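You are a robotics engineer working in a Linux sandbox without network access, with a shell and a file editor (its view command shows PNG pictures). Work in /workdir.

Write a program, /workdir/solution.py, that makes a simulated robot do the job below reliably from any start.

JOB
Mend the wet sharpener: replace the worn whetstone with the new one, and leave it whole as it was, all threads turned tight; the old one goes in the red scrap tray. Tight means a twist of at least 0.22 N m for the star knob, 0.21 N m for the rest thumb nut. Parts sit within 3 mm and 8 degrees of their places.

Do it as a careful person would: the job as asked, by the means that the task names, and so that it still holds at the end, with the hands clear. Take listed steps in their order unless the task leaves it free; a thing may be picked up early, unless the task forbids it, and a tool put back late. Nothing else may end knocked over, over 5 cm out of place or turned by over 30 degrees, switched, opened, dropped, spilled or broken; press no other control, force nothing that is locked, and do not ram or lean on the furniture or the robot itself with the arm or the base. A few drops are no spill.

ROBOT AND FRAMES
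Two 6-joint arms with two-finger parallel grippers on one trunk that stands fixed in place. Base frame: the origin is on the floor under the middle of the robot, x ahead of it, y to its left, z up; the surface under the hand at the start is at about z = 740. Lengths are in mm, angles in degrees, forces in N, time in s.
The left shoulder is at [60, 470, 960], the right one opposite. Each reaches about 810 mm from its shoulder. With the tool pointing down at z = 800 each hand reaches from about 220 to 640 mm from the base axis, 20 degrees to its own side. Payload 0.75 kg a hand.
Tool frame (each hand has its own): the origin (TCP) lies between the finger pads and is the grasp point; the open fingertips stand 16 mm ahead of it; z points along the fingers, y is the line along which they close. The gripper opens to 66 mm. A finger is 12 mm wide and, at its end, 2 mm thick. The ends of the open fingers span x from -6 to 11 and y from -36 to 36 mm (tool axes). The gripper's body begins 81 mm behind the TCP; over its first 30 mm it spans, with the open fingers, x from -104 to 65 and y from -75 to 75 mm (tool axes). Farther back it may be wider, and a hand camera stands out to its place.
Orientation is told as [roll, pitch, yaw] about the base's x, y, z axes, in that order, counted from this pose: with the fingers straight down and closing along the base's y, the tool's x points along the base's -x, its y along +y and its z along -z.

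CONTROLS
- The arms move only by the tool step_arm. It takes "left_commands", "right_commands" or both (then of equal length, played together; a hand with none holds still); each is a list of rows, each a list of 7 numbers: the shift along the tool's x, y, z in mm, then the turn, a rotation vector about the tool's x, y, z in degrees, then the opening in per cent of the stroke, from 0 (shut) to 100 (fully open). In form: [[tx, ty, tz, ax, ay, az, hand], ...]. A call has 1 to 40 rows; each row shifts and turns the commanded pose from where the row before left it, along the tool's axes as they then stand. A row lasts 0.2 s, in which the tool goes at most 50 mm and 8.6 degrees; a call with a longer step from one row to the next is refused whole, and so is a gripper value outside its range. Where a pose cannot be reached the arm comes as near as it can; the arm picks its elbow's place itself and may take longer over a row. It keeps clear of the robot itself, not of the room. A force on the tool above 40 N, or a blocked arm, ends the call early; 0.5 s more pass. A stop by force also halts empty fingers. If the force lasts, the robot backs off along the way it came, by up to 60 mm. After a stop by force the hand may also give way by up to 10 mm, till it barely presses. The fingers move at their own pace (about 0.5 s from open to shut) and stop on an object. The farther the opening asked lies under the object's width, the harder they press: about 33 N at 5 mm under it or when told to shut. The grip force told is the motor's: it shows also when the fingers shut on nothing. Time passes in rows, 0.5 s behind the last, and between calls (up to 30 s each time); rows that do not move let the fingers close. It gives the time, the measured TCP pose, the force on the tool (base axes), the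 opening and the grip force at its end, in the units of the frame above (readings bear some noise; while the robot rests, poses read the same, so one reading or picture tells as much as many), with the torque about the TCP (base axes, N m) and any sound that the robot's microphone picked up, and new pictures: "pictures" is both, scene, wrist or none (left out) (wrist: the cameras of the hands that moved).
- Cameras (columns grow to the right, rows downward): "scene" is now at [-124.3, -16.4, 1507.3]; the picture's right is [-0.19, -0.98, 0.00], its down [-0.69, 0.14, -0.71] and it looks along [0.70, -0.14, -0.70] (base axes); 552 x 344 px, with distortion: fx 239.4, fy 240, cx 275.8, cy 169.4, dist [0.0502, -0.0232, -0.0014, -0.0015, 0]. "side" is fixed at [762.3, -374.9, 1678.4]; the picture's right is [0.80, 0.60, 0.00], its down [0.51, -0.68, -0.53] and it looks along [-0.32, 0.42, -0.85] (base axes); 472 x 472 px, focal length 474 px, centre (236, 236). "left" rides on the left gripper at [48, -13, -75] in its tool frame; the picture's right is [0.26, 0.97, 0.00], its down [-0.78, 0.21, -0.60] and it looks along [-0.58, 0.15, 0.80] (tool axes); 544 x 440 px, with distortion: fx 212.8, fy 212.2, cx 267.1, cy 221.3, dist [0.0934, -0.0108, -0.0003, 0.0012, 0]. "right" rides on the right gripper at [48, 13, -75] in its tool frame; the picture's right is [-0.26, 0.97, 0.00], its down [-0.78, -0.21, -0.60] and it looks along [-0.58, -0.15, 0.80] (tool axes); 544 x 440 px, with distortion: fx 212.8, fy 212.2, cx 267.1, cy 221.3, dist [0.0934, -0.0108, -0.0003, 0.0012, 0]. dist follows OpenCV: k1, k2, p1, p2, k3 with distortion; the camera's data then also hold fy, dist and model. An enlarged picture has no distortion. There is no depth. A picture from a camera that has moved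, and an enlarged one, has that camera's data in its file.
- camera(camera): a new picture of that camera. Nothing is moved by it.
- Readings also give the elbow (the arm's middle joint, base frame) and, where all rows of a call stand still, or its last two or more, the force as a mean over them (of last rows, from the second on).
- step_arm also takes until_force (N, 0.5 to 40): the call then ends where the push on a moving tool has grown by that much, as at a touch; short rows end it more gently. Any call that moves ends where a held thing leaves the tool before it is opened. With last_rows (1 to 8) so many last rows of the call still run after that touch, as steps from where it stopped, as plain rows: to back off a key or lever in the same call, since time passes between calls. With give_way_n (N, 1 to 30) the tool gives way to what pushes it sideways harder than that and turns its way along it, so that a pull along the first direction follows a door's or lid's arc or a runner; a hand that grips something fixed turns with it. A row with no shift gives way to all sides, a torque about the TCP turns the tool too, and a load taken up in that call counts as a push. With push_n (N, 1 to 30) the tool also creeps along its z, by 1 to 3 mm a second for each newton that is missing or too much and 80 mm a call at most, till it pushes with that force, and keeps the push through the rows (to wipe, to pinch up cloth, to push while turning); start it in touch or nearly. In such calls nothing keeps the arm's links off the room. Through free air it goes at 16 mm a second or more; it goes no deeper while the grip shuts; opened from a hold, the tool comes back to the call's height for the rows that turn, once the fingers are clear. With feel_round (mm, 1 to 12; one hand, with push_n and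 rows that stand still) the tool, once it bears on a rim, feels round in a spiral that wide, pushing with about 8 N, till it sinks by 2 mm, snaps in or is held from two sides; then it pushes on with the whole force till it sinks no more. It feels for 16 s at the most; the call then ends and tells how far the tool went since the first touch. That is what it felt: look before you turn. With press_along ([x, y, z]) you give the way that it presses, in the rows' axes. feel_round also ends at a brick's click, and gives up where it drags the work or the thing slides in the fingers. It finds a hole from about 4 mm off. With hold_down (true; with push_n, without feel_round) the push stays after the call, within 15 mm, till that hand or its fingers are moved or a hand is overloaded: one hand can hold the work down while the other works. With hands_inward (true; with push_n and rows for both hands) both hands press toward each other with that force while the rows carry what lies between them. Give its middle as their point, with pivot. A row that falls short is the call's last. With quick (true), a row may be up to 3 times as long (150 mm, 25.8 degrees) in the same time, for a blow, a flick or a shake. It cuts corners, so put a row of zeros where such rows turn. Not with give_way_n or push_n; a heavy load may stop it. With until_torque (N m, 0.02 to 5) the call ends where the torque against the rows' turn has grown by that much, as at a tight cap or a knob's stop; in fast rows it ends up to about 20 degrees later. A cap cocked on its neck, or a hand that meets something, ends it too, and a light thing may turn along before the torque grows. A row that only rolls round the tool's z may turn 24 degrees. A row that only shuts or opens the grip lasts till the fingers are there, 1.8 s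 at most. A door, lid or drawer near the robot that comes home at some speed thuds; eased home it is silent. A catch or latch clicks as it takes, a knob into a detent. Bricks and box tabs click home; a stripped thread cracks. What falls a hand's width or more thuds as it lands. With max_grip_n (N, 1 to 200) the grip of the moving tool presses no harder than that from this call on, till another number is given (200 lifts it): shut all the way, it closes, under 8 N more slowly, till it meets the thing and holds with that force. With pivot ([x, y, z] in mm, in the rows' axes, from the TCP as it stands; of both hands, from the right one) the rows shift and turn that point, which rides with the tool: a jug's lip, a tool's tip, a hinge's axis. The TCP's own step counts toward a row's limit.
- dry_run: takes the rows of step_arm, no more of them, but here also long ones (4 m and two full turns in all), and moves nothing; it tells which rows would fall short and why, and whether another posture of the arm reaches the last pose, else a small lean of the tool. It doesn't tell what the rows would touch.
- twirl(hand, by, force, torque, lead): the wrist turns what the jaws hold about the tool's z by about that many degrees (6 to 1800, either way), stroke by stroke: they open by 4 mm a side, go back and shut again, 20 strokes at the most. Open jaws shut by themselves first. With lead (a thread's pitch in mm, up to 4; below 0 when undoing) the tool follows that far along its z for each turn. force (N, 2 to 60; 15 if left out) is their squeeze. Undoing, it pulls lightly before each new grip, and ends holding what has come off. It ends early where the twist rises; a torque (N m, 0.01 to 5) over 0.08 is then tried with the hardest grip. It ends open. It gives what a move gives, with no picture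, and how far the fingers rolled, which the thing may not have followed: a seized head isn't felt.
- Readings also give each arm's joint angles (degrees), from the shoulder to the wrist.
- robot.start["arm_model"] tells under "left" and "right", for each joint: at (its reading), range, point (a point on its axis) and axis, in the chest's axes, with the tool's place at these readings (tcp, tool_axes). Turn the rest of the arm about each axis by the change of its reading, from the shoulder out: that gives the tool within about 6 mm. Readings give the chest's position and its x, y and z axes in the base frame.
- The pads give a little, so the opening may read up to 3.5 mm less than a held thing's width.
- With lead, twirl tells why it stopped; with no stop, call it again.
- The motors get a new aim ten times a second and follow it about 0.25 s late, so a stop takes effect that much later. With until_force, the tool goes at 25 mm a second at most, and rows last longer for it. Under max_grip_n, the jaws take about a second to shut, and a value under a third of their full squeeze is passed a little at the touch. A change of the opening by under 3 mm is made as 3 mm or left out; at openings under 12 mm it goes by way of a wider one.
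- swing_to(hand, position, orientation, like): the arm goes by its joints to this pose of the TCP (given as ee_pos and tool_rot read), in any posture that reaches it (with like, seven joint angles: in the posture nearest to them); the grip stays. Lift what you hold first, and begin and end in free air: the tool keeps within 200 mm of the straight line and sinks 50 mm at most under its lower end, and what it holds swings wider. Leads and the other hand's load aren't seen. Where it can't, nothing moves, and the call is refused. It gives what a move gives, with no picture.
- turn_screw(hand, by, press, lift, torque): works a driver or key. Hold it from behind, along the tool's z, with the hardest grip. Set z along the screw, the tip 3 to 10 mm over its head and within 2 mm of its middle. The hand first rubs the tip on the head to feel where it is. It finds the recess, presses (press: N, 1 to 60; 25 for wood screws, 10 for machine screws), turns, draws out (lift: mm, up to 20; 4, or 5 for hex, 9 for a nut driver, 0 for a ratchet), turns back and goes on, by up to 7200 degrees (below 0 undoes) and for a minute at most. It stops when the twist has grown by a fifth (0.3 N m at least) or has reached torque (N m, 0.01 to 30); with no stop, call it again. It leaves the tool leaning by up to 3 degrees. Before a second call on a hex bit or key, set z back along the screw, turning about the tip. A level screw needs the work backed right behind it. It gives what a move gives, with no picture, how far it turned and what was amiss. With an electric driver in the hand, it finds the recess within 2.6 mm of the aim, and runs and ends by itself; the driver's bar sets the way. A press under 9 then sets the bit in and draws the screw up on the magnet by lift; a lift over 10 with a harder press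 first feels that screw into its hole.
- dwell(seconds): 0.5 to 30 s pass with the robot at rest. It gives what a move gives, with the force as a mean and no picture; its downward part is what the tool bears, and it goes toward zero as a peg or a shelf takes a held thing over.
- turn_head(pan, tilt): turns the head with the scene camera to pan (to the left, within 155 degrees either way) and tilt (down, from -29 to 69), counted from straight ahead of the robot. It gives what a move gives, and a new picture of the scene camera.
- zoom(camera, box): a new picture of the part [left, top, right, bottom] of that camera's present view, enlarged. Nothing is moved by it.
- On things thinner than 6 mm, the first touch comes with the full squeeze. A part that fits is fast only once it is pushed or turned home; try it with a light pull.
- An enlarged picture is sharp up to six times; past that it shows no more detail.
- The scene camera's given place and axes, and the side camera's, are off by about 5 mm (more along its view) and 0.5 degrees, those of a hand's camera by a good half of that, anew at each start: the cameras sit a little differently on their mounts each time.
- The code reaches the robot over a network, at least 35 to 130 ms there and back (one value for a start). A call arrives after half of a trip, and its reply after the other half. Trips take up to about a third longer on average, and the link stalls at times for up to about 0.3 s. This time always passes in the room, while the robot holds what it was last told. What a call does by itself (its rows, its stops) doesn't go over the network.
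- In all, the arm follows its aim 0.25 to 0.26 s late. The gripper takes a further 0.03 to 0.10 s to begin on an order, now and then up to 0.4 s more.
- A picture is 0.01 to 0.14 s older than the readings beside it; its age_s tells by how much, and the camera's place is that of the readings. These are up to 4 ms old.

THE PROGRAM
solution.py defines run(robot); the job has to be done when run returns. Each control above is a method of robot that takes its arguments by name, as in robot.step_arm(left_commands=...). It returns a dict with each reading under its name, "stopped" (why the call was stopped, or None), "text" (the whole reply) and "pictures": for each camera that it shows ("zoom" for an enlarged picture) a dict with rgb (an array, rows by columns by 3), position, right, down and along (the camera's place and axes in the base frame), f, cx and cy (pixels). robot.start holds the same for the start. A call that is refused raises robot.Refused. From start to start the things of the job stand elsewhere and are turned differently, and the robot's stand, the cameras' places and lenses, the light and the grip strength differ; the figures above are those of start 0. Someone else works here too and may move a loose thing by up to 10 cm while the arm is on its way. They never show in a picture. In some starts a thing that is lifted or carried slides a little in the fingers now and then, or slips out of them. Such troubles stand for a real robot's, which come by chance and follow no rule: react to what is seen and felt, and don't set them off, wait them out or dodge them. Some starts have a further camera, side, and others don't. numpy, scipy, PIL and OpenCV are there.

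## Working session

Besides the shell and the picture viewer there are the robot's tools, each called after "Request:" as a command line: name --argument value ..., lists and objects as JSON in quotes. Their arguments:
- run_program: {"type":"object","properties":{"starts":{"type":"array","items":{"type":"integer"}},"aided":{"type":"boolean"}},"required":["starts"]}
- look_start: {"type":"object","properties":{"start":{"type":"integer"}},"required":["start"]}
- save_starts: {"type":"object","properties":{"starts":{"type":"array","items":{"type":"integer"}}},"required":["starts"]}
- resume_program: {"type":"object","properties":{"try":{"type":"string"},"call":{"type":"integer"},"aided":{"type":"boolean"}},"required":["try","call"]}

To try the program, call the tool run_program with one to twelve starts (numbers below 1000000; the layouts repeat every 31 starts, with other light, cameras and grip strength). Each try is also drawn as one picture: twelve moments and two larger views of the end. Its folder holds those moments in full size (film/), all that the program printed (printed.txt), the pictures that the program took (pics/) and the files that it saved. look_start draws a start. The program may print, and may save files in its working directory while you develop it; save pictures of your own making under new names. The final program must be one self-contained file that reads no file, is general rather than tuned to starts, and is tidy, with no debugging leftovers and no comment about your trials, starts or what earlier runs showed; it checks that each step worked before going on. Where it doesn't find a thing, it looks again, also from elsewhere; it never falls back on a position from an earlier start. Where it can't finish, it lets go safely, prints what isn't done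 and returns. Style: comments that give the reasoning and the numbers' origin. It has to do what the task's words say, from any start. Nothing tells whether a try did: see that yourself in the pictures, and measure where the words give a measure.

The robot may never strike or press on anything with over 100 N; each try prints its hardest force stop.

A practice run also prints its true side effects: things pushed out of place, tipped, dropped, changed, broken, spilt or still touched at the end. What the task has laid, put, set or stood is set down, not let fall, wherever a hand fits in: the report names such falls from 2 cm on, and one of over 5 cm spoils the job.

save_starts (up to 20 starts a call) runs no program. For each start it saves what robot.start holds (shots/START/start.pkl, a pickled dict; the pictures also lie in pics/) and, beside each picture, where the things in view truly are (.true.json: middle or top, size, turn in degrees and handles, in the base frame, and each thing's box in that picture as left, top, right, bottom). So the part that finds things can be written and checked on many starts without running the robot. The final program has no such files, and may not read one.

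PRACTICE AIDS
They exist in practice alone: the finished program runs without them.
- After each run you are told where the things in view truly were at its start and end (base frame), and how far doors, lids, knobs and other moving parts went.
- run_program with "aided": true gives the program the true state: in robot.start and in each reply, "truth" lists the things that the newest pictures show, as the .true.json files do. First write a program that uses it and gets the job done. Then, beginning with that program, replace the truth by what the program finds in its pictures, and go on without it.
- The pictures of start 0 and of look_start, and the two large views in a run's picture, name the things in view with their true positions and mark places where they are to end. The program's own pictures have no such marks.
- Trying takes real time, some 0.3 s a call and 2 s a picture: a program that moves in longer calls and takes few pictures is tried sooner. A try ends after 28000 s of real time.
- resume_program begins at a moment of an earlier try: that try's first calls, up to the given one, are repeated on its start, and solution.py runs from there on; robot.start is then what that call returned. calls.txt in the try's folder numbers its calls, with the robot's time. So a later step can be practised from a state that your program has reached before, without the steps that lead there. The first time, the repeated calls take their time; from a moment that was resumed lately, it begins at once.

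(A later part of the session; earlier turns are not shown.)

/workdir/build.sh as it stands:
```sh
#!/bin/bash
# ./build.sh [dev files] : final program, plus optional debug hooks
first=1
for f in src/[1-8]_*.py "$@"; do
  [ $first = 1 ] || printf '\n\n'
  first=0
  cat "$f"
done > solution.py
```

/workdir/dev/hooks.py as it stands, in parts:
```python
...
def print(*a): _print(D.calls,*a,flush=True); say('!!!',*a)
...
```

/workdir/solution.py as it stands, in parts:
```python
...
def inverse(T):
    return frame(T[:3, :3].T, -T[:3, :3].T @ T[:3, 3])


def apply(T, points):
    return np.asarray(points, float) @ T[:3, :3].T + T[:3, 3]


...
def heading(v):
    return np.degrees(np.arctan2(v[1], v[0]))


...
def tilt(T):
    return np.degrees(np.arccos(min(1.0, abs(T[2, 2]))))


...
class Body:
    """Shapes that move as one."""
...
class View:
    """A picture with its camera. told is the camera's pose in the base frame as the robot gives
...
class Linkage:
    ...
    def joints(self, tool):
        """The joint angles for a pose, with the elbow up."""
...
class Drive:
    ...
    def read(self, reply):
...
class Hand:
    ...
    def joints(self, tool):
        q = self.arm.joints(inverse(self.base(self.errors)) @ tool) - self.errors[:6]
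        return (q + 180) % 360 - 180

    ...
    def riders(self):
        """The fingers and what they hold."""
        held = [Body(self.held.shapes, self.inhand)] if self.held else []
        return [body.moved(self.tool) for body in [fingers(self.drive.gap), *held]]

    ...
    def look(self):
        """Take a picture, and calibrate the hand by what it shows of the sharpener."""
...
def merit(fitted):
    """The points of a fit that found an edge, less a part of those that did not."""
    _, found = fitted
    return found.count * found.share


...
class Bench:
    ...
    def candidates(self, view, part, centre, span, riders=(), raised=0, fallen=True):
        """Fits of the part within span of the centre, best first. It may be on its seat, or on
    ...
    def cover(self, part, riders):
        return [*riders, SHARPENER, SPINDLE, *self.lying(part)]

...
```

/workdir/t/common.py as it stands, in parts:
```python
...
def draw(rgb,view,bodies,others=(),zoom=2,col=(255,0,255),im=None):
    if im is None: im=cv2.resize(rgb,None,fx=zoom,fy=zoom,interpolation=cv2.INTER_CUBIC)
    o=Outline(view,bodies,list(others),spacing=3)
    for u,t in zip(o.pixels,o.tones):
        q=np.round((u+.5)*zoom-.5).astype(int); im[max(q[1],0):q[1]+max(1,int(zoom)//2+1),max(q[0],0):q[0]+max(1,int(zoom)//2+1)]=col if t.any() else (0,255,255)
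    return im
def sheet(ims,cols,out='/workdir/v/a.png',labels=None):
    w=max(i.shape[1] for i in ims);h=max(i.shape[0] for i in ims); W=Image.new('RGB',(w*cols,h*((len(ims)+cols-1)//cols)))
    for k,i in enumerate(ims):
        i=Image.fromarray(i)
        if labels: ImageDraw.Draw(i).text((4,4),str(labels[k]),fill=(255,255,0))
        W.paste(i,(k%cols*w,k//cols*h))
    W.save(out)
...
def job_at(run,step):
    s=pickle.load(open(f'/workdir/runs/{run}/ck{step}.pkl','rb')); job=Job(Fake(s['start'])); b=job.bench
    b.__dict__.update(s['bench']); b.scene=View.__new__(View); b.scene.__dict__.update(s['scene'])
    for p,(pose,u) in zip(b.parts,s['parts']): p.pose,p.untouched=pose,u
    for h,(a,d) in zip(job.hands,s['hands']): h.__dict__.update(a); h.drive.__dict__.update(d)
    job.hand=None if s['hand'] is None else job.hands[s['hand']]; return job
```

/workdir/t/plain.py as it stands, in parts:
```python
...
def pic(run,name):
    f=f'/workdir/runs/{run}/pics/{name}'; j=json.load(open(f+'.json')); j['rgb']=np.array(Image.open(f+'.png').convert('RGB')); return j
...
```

View /workdir/v/a.png

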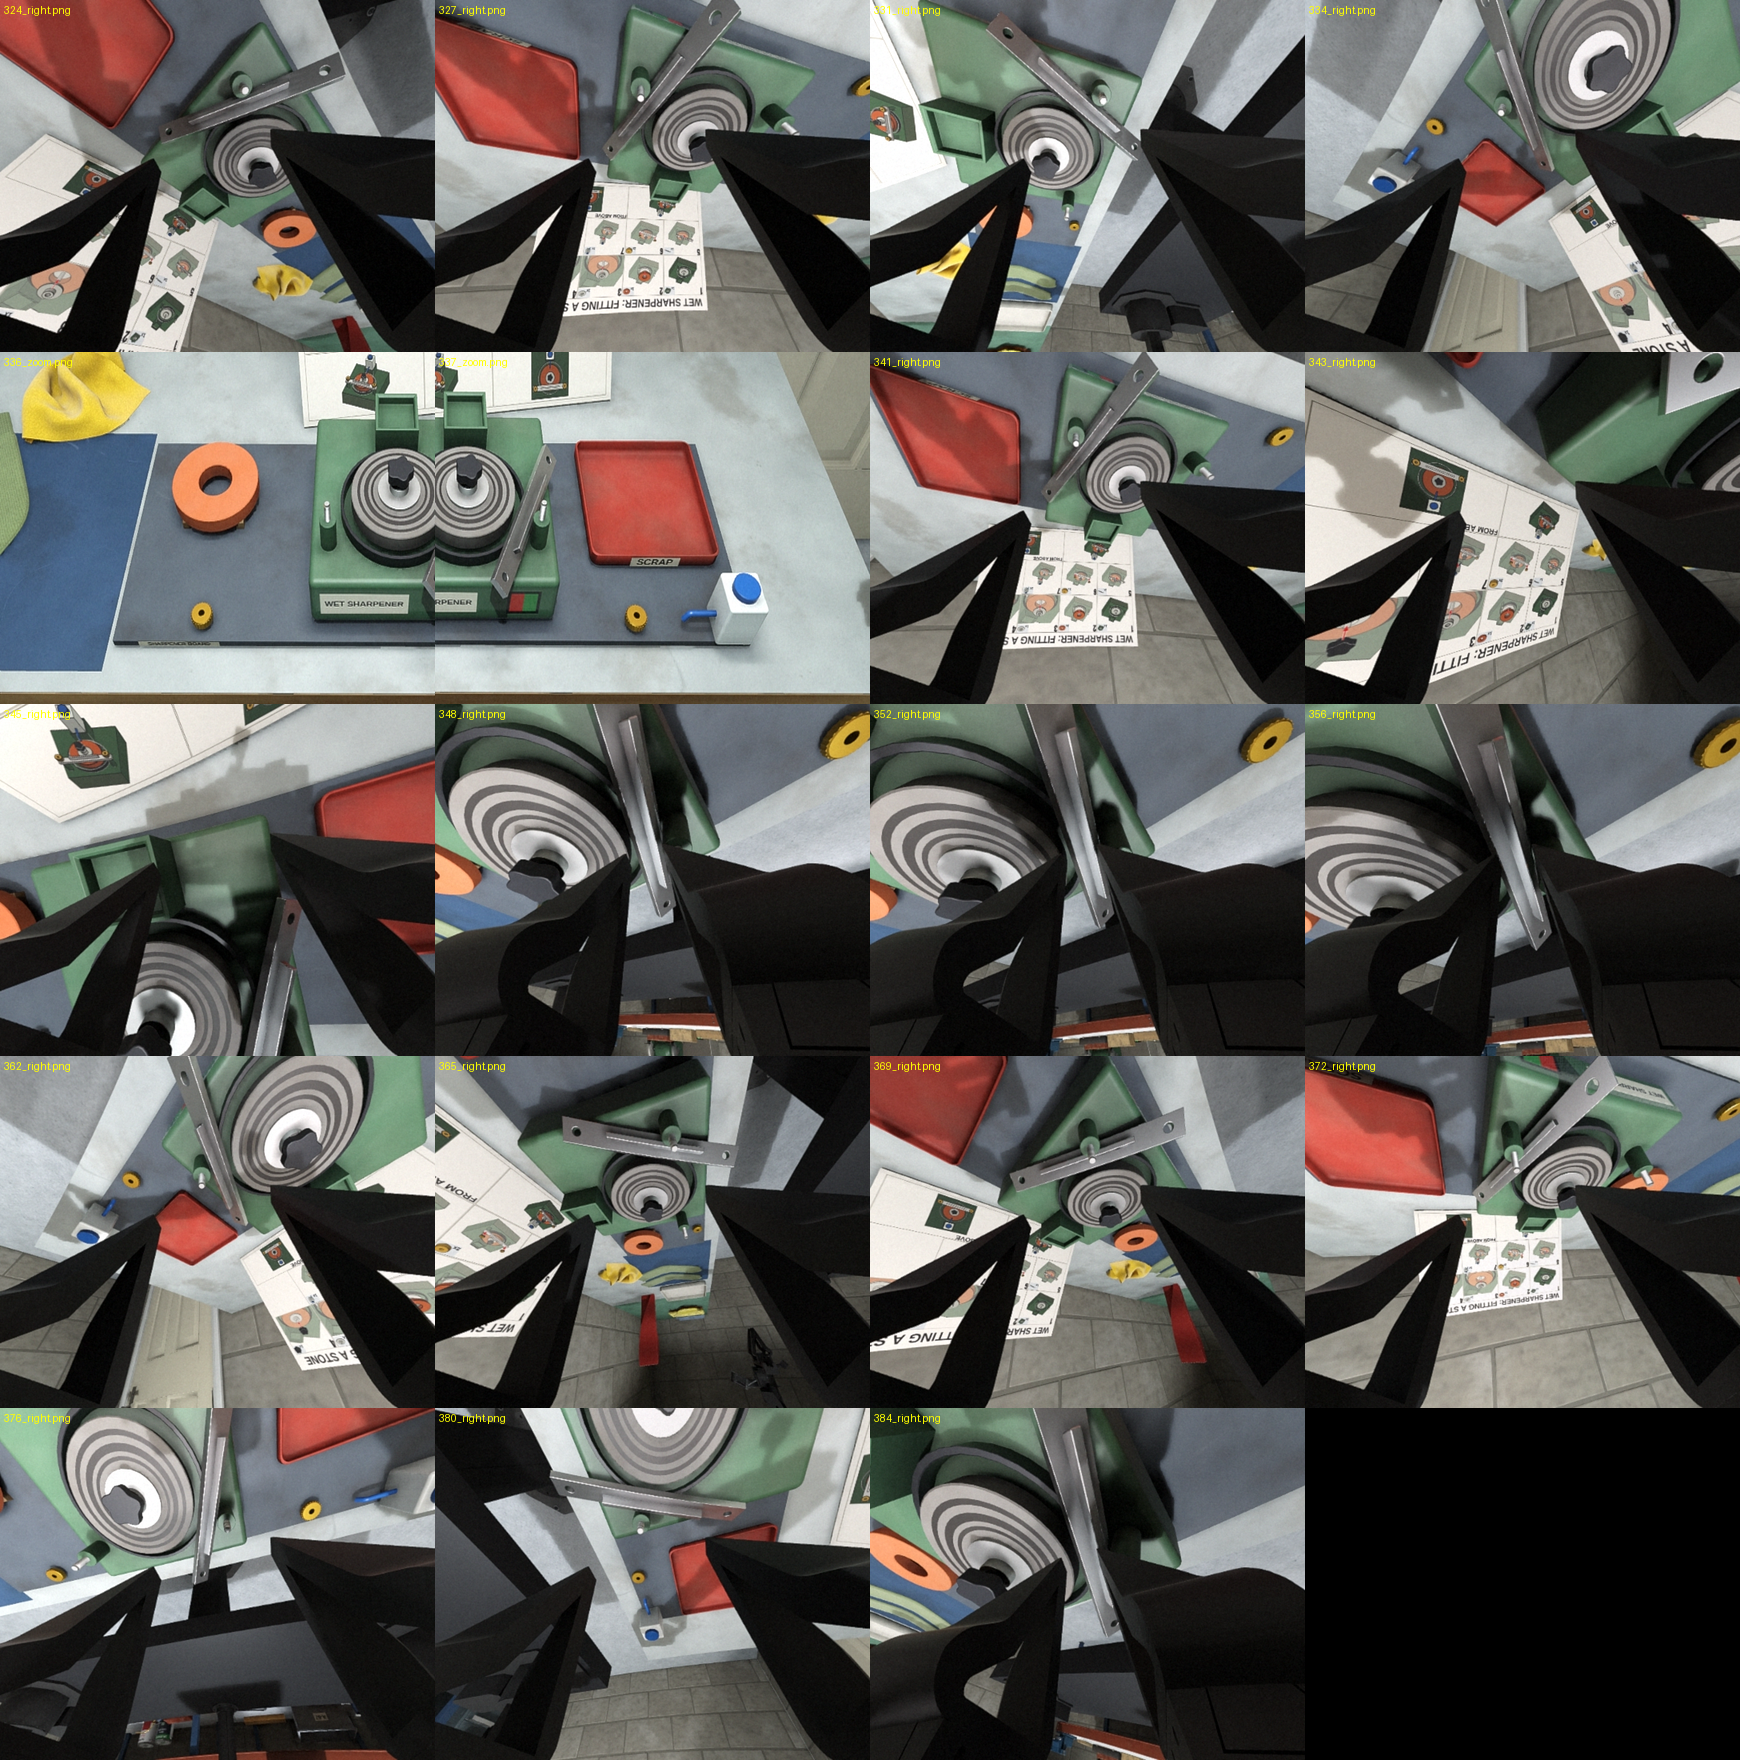

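```bash
cd /workdir && cat dev/hooks.py dev/watch.py dev/opt.py dev/slip.py; cat t/common.py; cat t/plain.py
```

```text
# ================= DEBUG HOOKS
import pickle as _pk, time as _time, traceback as _tb, io as _io
np.set_printoptions(precision=2, suppress=True, linewidth=220)
RESUME=None; UNTIL=None; VERB=0; WALL=4200
class D: calls=0; log=[]; truth=[]; origin=None; job=None; pic=None; t=0; last=None; fits=[]
_dbg=open('dbg.txt','w'); _print=print
def say(*a): _print(f'{D.calls:4d}',*[np.round(x,2) if isinstance(x,(np.ndarray,float)) else x for x in a],flush=True,file=_dbg)
def print(*a): _print(D.calls,*a,flush=True); say('!!!',*a)
class Spy:
    def __init__(s,robot): s._r=robot; s.start=robot.start; s.Refused=robot.Refused
    def __getattr__(s,name):
        def call(**kw):
            if _time.time()-D.t0>WALL: say('WALL CAP'); raise Halt
            r=getattr(s._r,name)(**kw); D.calls+=1; D.t=r.get('time_s',D.t); D.last=r
            if r.get('pictures'):
                D.truth=r.get('truth') or []; D.pic=list(r['pictures'].values())[0]
            if r['stopped']: say('STOPPED',r['stopped'])
            odd=[l for l in r['text'].split('\n') if l and 'joints allow' not in l and not l.startswith(('left_','right_','chest','head','time_s','truth','stops so far','stopped'))]
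            if odd and name=='step_arm' and not r.get('pictures'): say('TEXT',' | '.join(odd)[:300])
            return r
        return call
NAMES={'drip feeder':'drip feeder','left thumb nut':'rest thumb nut','right thumb nut':'rest thumb nut','tool rest':'tool rest','star knob':'star knob','stone flange':'stone flange','worn stone':'worn whetstone','new stone':'new whetstone','scrap tray':'red scrap tray'}
def vs_truth(part,pose):
    if D.origin is None: return ''
    c=apply(pose,(-22 if 'feeder' in part.name else 0,0,part.height/2))
    T=[t for t in D.truth if t['name']==NAMES[part.name] and 'centre' in t]
    if not T: return 'no truth'
    t=min(T,key=lambda t:length(t['centre']-D.origin-c))
    e=c-(t['centre']-D.origin)
    return f"err {e.round(1)} yaw {heading(pose[:,0]):.1f}/{t['yaw']+90} tilt {tilt(pose):.1f}/{t['tilt']}"+(' BAD' if length(e)>4 else '')
def wrap(cls,name):
    def deco(f):
        old=getattr(cls,name); setattr(cls,name,lambda *a,**k:f(old,*a,**k))
    return deco
_match=match
def match(*a,**k):
    m=_match(*a,**k); D.fits.append(m); return m
def keep(kind,view,hand=None):
    b=D.job.bench; pic=dict(D.pic); buf=_io.BytesIO()
    pic['rgb']=cv2.imencode('.png',pic['rgb'])[1]
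    D.log.append(dict(call=D.calls,kind=kind,pic=pic,pose=view.pose.copy(),truth=D.truth,origin=D.origin,parts={p.name:(p.pose,p.untouched) for p in b.parts},
        **(dict(tool=hand.tool,gap=hand.drive.gap,held=hand.held and hand.held.name,inhand=hand.inhand,side=hand.drive.side,q=hand.drive.q) if hand else {})))
@wrap(Hand,'look')
def _(old,h):
    was=h.camera(h.errors); knew=h.knows_fingers; v=old(h); m=D.fits[-1]
    if not knew: say('  fingers',D.fits[-2].share,D.fits[-2].count,h.errors[6:12])
    say('  look',h.drive.side[0],float(m.share),m.count,'innov',offset(m.move,np.eye(4),apply(h.tool,h.point)),'at',apply(h.tool,h.point).round(0)); keep('look',v,h); return v
@wrap(Hand,'see_held')
def _(old,h,v):
    was=h.inhand; g=h.gripped
    try: old(h,v)
    finally:
        m=D.fits[-1]; say('  held',h.held.name,float(m.share),m.count,offset(h.inhand,was),'SLID' if h.gripped is not g else '',vs_truth(h.held,h.tool@h.inhand)); D.log[-1]['inhand2']=h.inhand
@wrap(Bench,'overview')
def _(old,b,*a):
    v=old(b,*a); keep('zoom',v); return v
_accept=Bench.accept
def _acc(part,pose,found,*a):
    was=part.pose; ok=_accept(part,pose,found,*a)
    say('  seen' if ok else '  UNSEEN',part.name,float(found.share),found.count,pose[:3,3],vs_truth(part,pose)); D.log[-1].setdefault('seen',[]).append((part.name,pose,ok)); return ok
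Bench.accept=staticmethod(_acc)
@wrap(Hand,'settle')
def _(old,h,goal,tol):
    n=D.calls; first=h.miss(goal)
    try: old(h,goal,tol)
    finally:
        if D.calls>n and (VERB or tol!=1.0 or D.calls>n+3): say('  settle',D.calls-n,'tol',tol,first[:3],'->',h.miss(goal))
@wrap(Hand,'slide')
def _(old,h,line,a,b,step,way=EZ):
    out=[]; ok=True; zs=spaced(a,b,step); z=a
    for z0,z in zip(zs,zs[1:]):
        ok=old(h,line,z0,z,99,way); e=h.miss(up(line,z,way)); out.append(f'{z:.0f}:({e[0]:.1f},{e[1]:.1f},{e[2]:.1f})')
        if not ok: break
    say('  slide',ok,*out,'rot',h.miss(up(line,z))[3:],'F',h.drive.reply[h.drive.side+'_wrist_force']); return ok
@wrap(Hand,'travel')
def _(old,h,goal):
    old(h,goal); say('  travel',goal[:3,3].round(0),'tilt',round(tilt(goal)),'yaw',round(heading(-goal[:,0])),'miss',h.miss(goal),'bias',h.drive.bias,'play',h.drive.extra_play)
@wrap(Hand,'take')
def _(old,h,part,g):
    old(h,part,g); say('  took',part.name,h.drive.gap,h.drive.reply[h.drive.side+'_grasp_force'],h.inhand[:3,3])
@wrap(Drive,'roll')
def _(old,d,angle,step=24,**k):
    r=old(d,angle,step,**k)
    if abs(angle)<10 or r: say('   roll',angle,'q5',d.q[5],'twist',float(d.twist),'gap',d.gap)
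    return r
@wrap(Drive,'follow')
def _(old,d,path,free=True,**k):
    q0=d.q; old(d,path,free,**k); D.moves.append((D.calls,d.side,q0,path[-1],d.q,free,d.weight,d.load_point,d.bias.copy(),d.extra_play.copy(),d.arm.joints(d.command),len(path)))
D.moves=[]
def snapshot(job):
    b=job.bench
    return dict(calls=D.calls,origin=D.origin,start=D.start,hand=job.hands.index(job.hand) if job.hand else None,bench={k:getattr(b,k) for k in('robot_base','head_base')},
      scene=b.scene and {k:v for k,v in b.scene.__dict__.items() if k!='lab'},parts=[(p.pose,p.untouched) for p in b.parts],
      hands=[({k:v for k,v in h.__dict__.items() if k not in('drive','bench','arm','held')},{k:v for k,v in h.drive.__dict__.items() if k not in('robot','arm','reply')}) for h in job.hands])
def restore(job,s):
    b=job.bench; b.__dict__.update(s['bench']); b.scene=View.__new__(View); b.scene.__dict__.update(s['scene'])
    for p,(pose,u) in zip(b.parts,s['parts']): p.pose,p.untouched=pose,u
    for h,(a,d) in zip(job.hands,s['hands']): h.__dict__.update(a); h.drive.__dict__.update(d)
    job.hand=None if s['hand'] is None else job.hands[s['hand']]; D.calls=s['calls']; D.origin=s['origin']
class Halt(Exception): pass
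@wrap(Job,'steps')
def _(old,job):
    D.job=job; steps=list(old(job)); D.index={s[0]:i for i,s in enumerate(steps)}
    if RESUME: restore(job,D.saved); steps=steps[D.saved['step']:]
    return steps
@wrap(Job,'persist')
def _(old,job,words,*a):
    i=D.index.get(words)
    if i is not None:
        _pk.dump({**snapshot(job),'step':i},open(f'ck{i}.pkl','wb'))
        if UNTIL is not None and i>=UNTIL: raise Halt
    say('=====',i,words,'t',D.t,'wall',round(_time.time()-D.t0),'cpu',round(_time.process_time())); return old(job,words,*a)
_run=run
def run(robot):
    D.t0=_time.time(); spy=Spy(robot)
    if RESUME: D.saved=_pk.load(open('/workdir/runs/'+RESUME,'rb')); spy.start=D.saved['start']
    D.start={k:v for k,v in spy.start.items() if k!='truth'}; D.start['pictures']={k:{**p,'rgb':p['rgb'][:8,:8]} for k,p in spy.start['pictures'].items()}
    for t in ([] if RESUME else robot.start.get('truth') or []):
        if t['name']=='wet sharpener': D.origin=np.array([t['centre'][0]-25,t['centre'][1],752.])
    try: (globals().get('EXPERIMENT') or _run)(spy)
    except Halt: pass
    except Exception: print(_tb.format_exc())
    print('END t',D.t,'wall',round(_time.time()-D.t0),'cpu',round(_time.process_time())); _pk.dump(D.log,open('log.pkl','wb')); _pk.dump(D.moves,open('moves.pkl','wb'))

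@wrap(Job,'plan')
def _(old,job,part,places):
    t=_time.process_time(); c=old(job,part,places)
    if toppled(part.pose) or part.cramped or c is None or _time.process_time()-t>3: say('  plan',part.name,'cpu',round(_time.process_time()-t),'CRAMPED' if part.cramped else '','lie',part.pose[2,:3],c and (c[0].drive.side,(part.pose@c[1])[:3,2],c[1][:3,2]))
    return c
@wrap(Bench,'candidates')
def _(old,b,view,part,centre,span,*a,**k):
    t=_time.process_time(); f=old(b,view,part,centre,span,*a,**k); seen=[]
    for pose,m in f:
        if len(seen)<3 and not any(abs(pose[2,2]-p[2,2])<.3 and length((pose-p)[:3,3])<6 for p,_ in seen): seen.append((pose,m))
    if part.name not in('scrap tray','new stone') or part.pose is None or span[0]<100: say('  cands',part.name,'cpu',round(_time.process_time()-t),[(round(merit(s)),round(float(s[1].share),2),s[0][:3,3].round().tolist(),round(np.degrees(np.arccos(np.clip(s[0][2,2],-1,1))))) for s in seen],'TRUE',[((np.array(t['centre'])-D.origin).round().tolist(),t['tilt']) for t in D.truth if t['name']==NAMES[part.name] and 'centre' in t])
    return f

UNTIL=None; VERB=0; SEED=0; WALL=4000
SLIPS={'drip feeder':.3,'left thumb nut':.15,'right thumb nut':.15,'star knob':.6,'stone flange':.3,'tool rest':.4,'worn stone':.7,'new stone':.7}

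# forced slips early in a carry, as the real ones come
D.rng=None; D.cut=None; D.slipped={}
@wrap(Job,'approach')
def _(old,job,part,places):
    if D.rng is None: D.rng=np.random.default_rng(int(abs(np.sum(D.start['left_ee_pos'])+np.sum(D.start['right_ee_pos']))*10)+SEED)
    key=(part.name,job.bench.worn.pose[2,3]<50)
    if key not in D.slipped:
        D.slipped[key]=1
        if D.rng.random()<SLIPS[part.name]: D.cut=int(D.rng.integers(5,11) if D.rng.random()<.7 else D.rng.integers(11,25)); D.what=part.name
    return old(job,part,places)
@wrap(Drive,'follow')
def _(old,d,path,free=True,**k):
    if D.cut is None: return old(d,path,free,**k)
    n,D.cut=D.cut,None; old(d,path[:n],False); d.set_jaws(min(66,d.gap+5)); say('DROPPED',D.what,D.job.hand.tool[:3,3],n,len(path)); d.robot.dwell(seconds=.5); d.set_jaws(0)
    raise Trouble('forced drop')
import sys,pickle,json,time,glob,os
sys.dont_write_bytecode=True
exec(''.join(open(f).read() for f in sorted(glob.glob('/workdir/'+os.environ.get('SRC','src')+'/[1-8]_*.py'))))
from PIL import Image,ImageDraw
np.set_printoptions(precision=2,suppress=True,linewidth=200)
def draw(rgb,view,bodies,others=(),zoom=2,col=(255,0,255),im=None):
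    if im is None: im=cv2.resize(rgb,None,fx=zoom,fy=zoom,interpolation=cv2.INTER_CUBIC)
    o=Outline(view,bodies,list(others),spacing=3)
    for u,t in zip(o.pixels,o.tones):
        q=np.round((u+.5)*zoom-.5).astype(int); im[max(q[1],0):q[1]+max(1,int(zoom)//2+1),max(q[0],0):q[0]+max(1,int(zoom)//2+1)]=col if t.any() else (0,255,255)
    return im
def sheet(ims,cols,out='/workdir/v/a.png',labels=None):
    w=max(i.shape[1] for i in ims);h=max(i.shape[0] for i in ims); W=Image.new('RGB',(w*cols,h*((len(ims)+cols-1)//cols)))
    for k,i in enumerate(ims):
        i=Image.fromarray(i)
        if labels: ImageDraw.Draw(i).text((4,4),str(labels[k]),fill=(255,255,0))
        W.paste(i,(k%cols*w,k//cols*h))
    W.save(out)
def start(n):
    s=pickle.load(open(f'/workdir/shots/{n}/start.pkl','rb')); T=json.load(open(f'/workdir/shots/{n}/pics/000_side.true.json'))['things']
    c=[t for t in T if t['name']=='stone flange'][0]['centre']; return s,np.array([c[0],c[1],752.])
class Fake:
    Refused=KeyError
    def __init__(s,start): s.start=start
def load(run):
    L=pickle.load(open(f'/workdir/runs/{run}/log.pkl','rb'))
    if run=='030_start37': L=[e for e in L if e['call']<787]
    for e in L: e['pic']['rgb']=cv2.imdecode(e['pic']['rgb'],1)
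    return L
def scene_of(e):
    """bench, view and riders as they were at a log entry"""
    b=Bench(None)
    for p in b.parts: p.pose,p.untouched=e['parts'][p.name]
    v=View(e['pic']); v.pose=e['pose']; P={p.name:p for p in b.parts}; riders=[]
    if 'tool' in e:
        riders=[fingers(e['gap']).moved(e['tool'])]
        if e['held']: riders.append(Body(P[e['held']].shapes,e['tool']@e.get('inhand2',e['inhand'])))
    return b,v,P,riders
def job_at(run,step):
    s=pickle.load(open(f'/workdir/runs/{run}/ck{step}.pkl','rb')); job=Job(Fake(s['start'])); b=job.bench
    b.__dict__.update(s['bench']); b.scene=View.__new__(View); b.scene.__dict__.update(s['scene'])
    for p,(pose,u) in zip(b.parts,s['parts']): p.pose,p.untouched=pose,u
    for h,(a,d) in zip(job.hands,s['hands']): h.__dict__.update(a); h.drive.__dict__.update(d)
    job.hand=None if s['hand'] is None else job.hands[s['hand']]; return job
# helpers for pictures of plain runs
exec(open('/workdir/t/common.py').read())
def pic(run,name):
    f=f'/workdir/runs/{run}/pics/{name}'; j=json.load(open(f+'.json')); j['rgb']=np.array(Image.open(f+'.png').convert('RGB')); return j
def aimed(run,name,origin,extra=(),span=7,corr=np.eye(4)):
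    p=pic(run,name); v=View(p); v.pose=frame(place=-np.array(origin,float))@v.told@corr
    m=aim_camera(v,[SHARPENER,*extra],[],span,variances(3*[8],3*[2])); return p,v,m
MOUNT={'left':frame(np.array([[0.26,0.97,0],[-0.78,0.21,-0.6],[-0.58,0.15,0.8]]).T,(48,-13,-75)),'right':frame(np.array([[-0.26,0.97,0],[-0.78,-0.21,-0.6],[-0.58,-0.15,0.8]]).T,(48,13,-75))}
def looked(run,name,o,b,gap,corr=np.eye(4),span=7):
    p=pic(run,name); v=View(p); v.pose=frame(place=-np.array(o,float))@v.told@corr
    R=lambda:[fingers(gap).moved(v.pose@inverse(MOUNT[name.split('_')[1]]))]
    m=aim_camera(v,[SHARPENER,SPINDLE],R()+b.lying(None),span,variances(3*[8],3*[2]))
    m=aim_camera(v,[SHARPENER,SPINDLE],R()+b.lying(None),0,variances(3*[3],3*[1]))
    return p,v,m,R()
```

```bash
cd /workdir && cat > dev/opt163.py <<'EOF'
UNTIL=9; VERB=0; WALL=900
EOF
./build.sh dev/hooks.py dev/watch.py dev/opt163.py
```

```text
(no output)
```

Request:
run_program --starts '[163]' --aided true

```text
start 163: the program ran to its end; ended at 520 s after 287 calls; force stops 0; side effects: none; picture: runs/039_start163/film.png
truly, at the start (base frame, mm): new whetstone middle [550.0, 225.0, 774.0], turned -90.0 degrees; stone flange middle [465.0, -50.0, 864.0], turned -90.0 degrees; tool rest middle [418.0, -50.0, 874.0], turned -90.0 degrees; drip feeder middle [557.0, -50.0, 891.0], turned -90.0 degrees; star knob middle [465.0, -50.0, 881.0], turned -90.0 degrees; rest thumb nut middle [418.0, 45.0, 881.0], turned -90.0 degrees; rest thumb nut middle [418.0, -145.0, 881.0], turned -90.0 degrees; worn whetstone middle [465.0, -50.0, 847.0], turned -90.0 degrees; red scrap tray top [535.0, -325.0, 756.0], turned 90.0 degrees; wet sharpener middle [490.0, -50.0, 820.0], turned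 -90.0 degrees; red scrap tray middle [535.0, -325.0, 763.0], turned -90.0 degrees; sharpener board middle [495.0, -50.0, 752.0], turned -90.0 degrees
truly, at the end (base frame, mm): new whetstone middle [550.0, 225.0, 774.0], turned -90.0 degrees; stone flange middle [465.0, -50.0, 864.0], turned -90.0 degrees; tool rest middle [418.0, -325.0, 761.0], turned -90.0 degrees; drip feeder middle [364.0, -390.0, 788.0], turned -180.0 degrees; star knob middle [465.0, -50.0, 881.0], turned -90.0 degrees; rest thumb nut middle [371.0, 220.0, 760.0], turned -29.0 degrees; rest thumb nut middle [366.0, -281.0, 760.0], turned -32.0 degrees; worn whetstone middle [465.0, -50.0, 847.0], turned -90.0 degrees; red scrap tray top [535.0, -325.0, 756.0], turned 90.0 degrees; red scrap tray middle [535.0, -325.0, 763.0], turned -90.0 degrees; wet sharpener middle [490.0, -50.0, 820.0], turned -90.0 degrees; sharpener board middle [495.0, -50.0, 752.0], turned -90.0 degrees; green boot sock middle [525.0, 608.0, 743.0], its own corners (two of the hem, then the upper outer ends) [[353.0, 653.0, 746.0], [526.0, 522.0, 741.0], [713.0, 616.0, 742.0], [674.0, 686.0, 745.0]], the middle of its top edge [512.0, 620.0, 742.0], 100% lying open; sharpener leaflet middle [807.0, -96.0, 873.0], turned -83.0 degrees; green boot sock middle [525.0, 736.0, 743.0], its own corners (two of the hem, then the upper outer ends) [[353.0, 781.0, 746.0], [526.0, 650.0, 741.0], [713.0, 744.0, 742.0], [674.0, 814.0, 745.0]], the middle of its top edge [512.0, 748.0, 742.0], 100% lying open
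287 END t 520.3 wall 760 cpu 40
```

```bash
cd /workdir && cp sol_038.py solution.py && cat > t/d163.py <<'EOF'
exec(open('/workdir/t/plain.py').read())
job=job_at('039_start163',8); b=job.bench; hand=job.hands[1]
o=(465,-50,752)
def view_of(name,gap):
    p=pic('038_start163',name); v=View(p)
    # arm pose from the told camera
    tool=v.told@inverse(hand.mount); q=hand.arm.joints(tool); hand.drive.q=q; hand.drive.gap=gap
    hand.drive.picture=lambda:p
    v=hand.look(); return p,v,hand.riders()
if __name__=='__main__':
  ims=[];labels=[]
  for name in sys.argv[1:]:
    p,v,R=view_of(name+'_right',66)
    b.rest.pose=b.rest.seat.copy(); b.rest.untouched=False
    t=time.time()
    fits=b.candidates(v,b.rest,np.array([-27,-82,98.]),(20,20),R)
    print(name,round(time.time()-t))
    for pose,m in fits[:5]: print('   ',round(merit((pose,m))),round(m.share,2),apply(pose,b.rest.middle),'yaw',round(heading(pose[:,0])),'z row',pose[2,:3],round(tilt(pose)))
    ims.append(draw(p['rgb'],v,[Body(b.rest.shapes,fits[0][0])] if fits else [],b.cover(b.rest,R),zoom=1.5)); labels.append(name)
  sheet(ims,2,labels=labels)
EOF
OMP_NUM_THREADS=1 timeout 500 python t/d163.py 327 331 341 365 376 380
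```

```text
327 6
    100 0.82 [-28.8  -81.23  94.9 ] yaw 65 z row [0.62 0.02 0.78] 39
    72 0.68 [-32.27 -78.3  100.2 ] yaw 65 z row [0.15 0.   0.99] 9
    68 0.66 [-20.69 -80.23  97.58] yaw 69 z row [-0.21  0.12  0.97] 14
    40 0.47 [-31.56 -73.03  98.67] yaw 62 z row [-0.12 -0.03  0.99] 7
    33 0.45 [-19.48 -76.88 103.29] yaw 64 z row [0.02 0.17 0.98] 10
331 5
    67 0.66 [-30.08 -82.85  99.02] yaw 64 z row [0.72 0.04 0.69] 46
    59 0.56 [-28.87 -79.69 100.84] yaw 65 z row [-0.14  0.01  0.99] 8
    57 0.6 [-32.46 -84.39 118.45] yaw 66 z row [0.14 0.12 0.98] 11
    43 0.51 [-26.23 -78.31  96.09] yaw 61 z row [0.7  0.04 0.71] 45
    37 0.43 [-22.92 -75.62 101.06] yaw 64 z row [-0.05  0.12  0.99] 8
341 5
    82 0.78 [-29.16 -81.54  95.33] yaw 65 z row [0.62 0.02 0.79] 38
    57 0.64 [-40.4  -72.7  100.89] yaw 61 z row [-0.19 -0.15  0.97] 14
    54 0.62 [-25.4  -79.14  99.41] yaw 68 z row [-0.2   0.08  0.98] 12
    47 0.62 [-25.56 -77.2   97.12] yaw 68 z row [-0.5   0.07  0.86] 30
    42 0.53 [-29.53 -70.99 108.35] yaw 55 z row [0.67 0.08 0.74] 43
365 5
    101 0.82 [-27.93 -82.38  98.4 ] yaw 63 z row [0.62 0.07 0.78] 39
    97 0.8 [-31.48 -83.38 102.82] yaw 64 z row [0.64 0.   0.77] 40
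    95 0.71 [-28.05 -78.36  99.56] yaw 66 z row [-0.    0.05  1.  ] 3
    52 0.56 [-32.75 -85.87 117.81] yaw 69 z row [-0.14  0.13  0.98] 11
    49 0.55 [-34.86 -79.88 110.58] yaw 60 z row [-0.2  -0.09  0.98] 13
376 6
    56 0.58 [-28.12 -73.92 100.76] yaw 67 z row [-0.03 -0.    1.  ] 2
    49 0.53 [-20.91 -65.05 113.43] yaw 65 z row [-0. -0.  1.] 0
    48 0.58 [-46.03 -74.95  99.76] yaw 66 z row [ 0.03 -0.21  0.98] 12
    45 0.63 [-32.35 -73.19  96.6 ] yaw 65 z row [-0.77 -0.02  0.64] 50
    39 0.58 [-25.95 -75.23  98.83] yaw 68 z row [0.69 0.05 0.72] 44
380 6
    97 0.82 [-29.63 -81.56  97.93] yaw 65 z row [0.69 0.04 0.72] 44
    97 0.82 [-29.73 -81.58  97.65] yaw 65 z row [0.69 0.04 0.72] 44
    80 0.69 [-22.69 -74.83 102.59] yaw 69 z row [-0.73  0.03  0.69] 47
    78 0.63 [-27.48 -79.49  95.65] yaw 66 z row [0.01 0.07 1.  ] 4
    56 0.58 [-27.54 -77.98  96.38] yaw 68 z row [-0.51  0.04  0.86] 31
```

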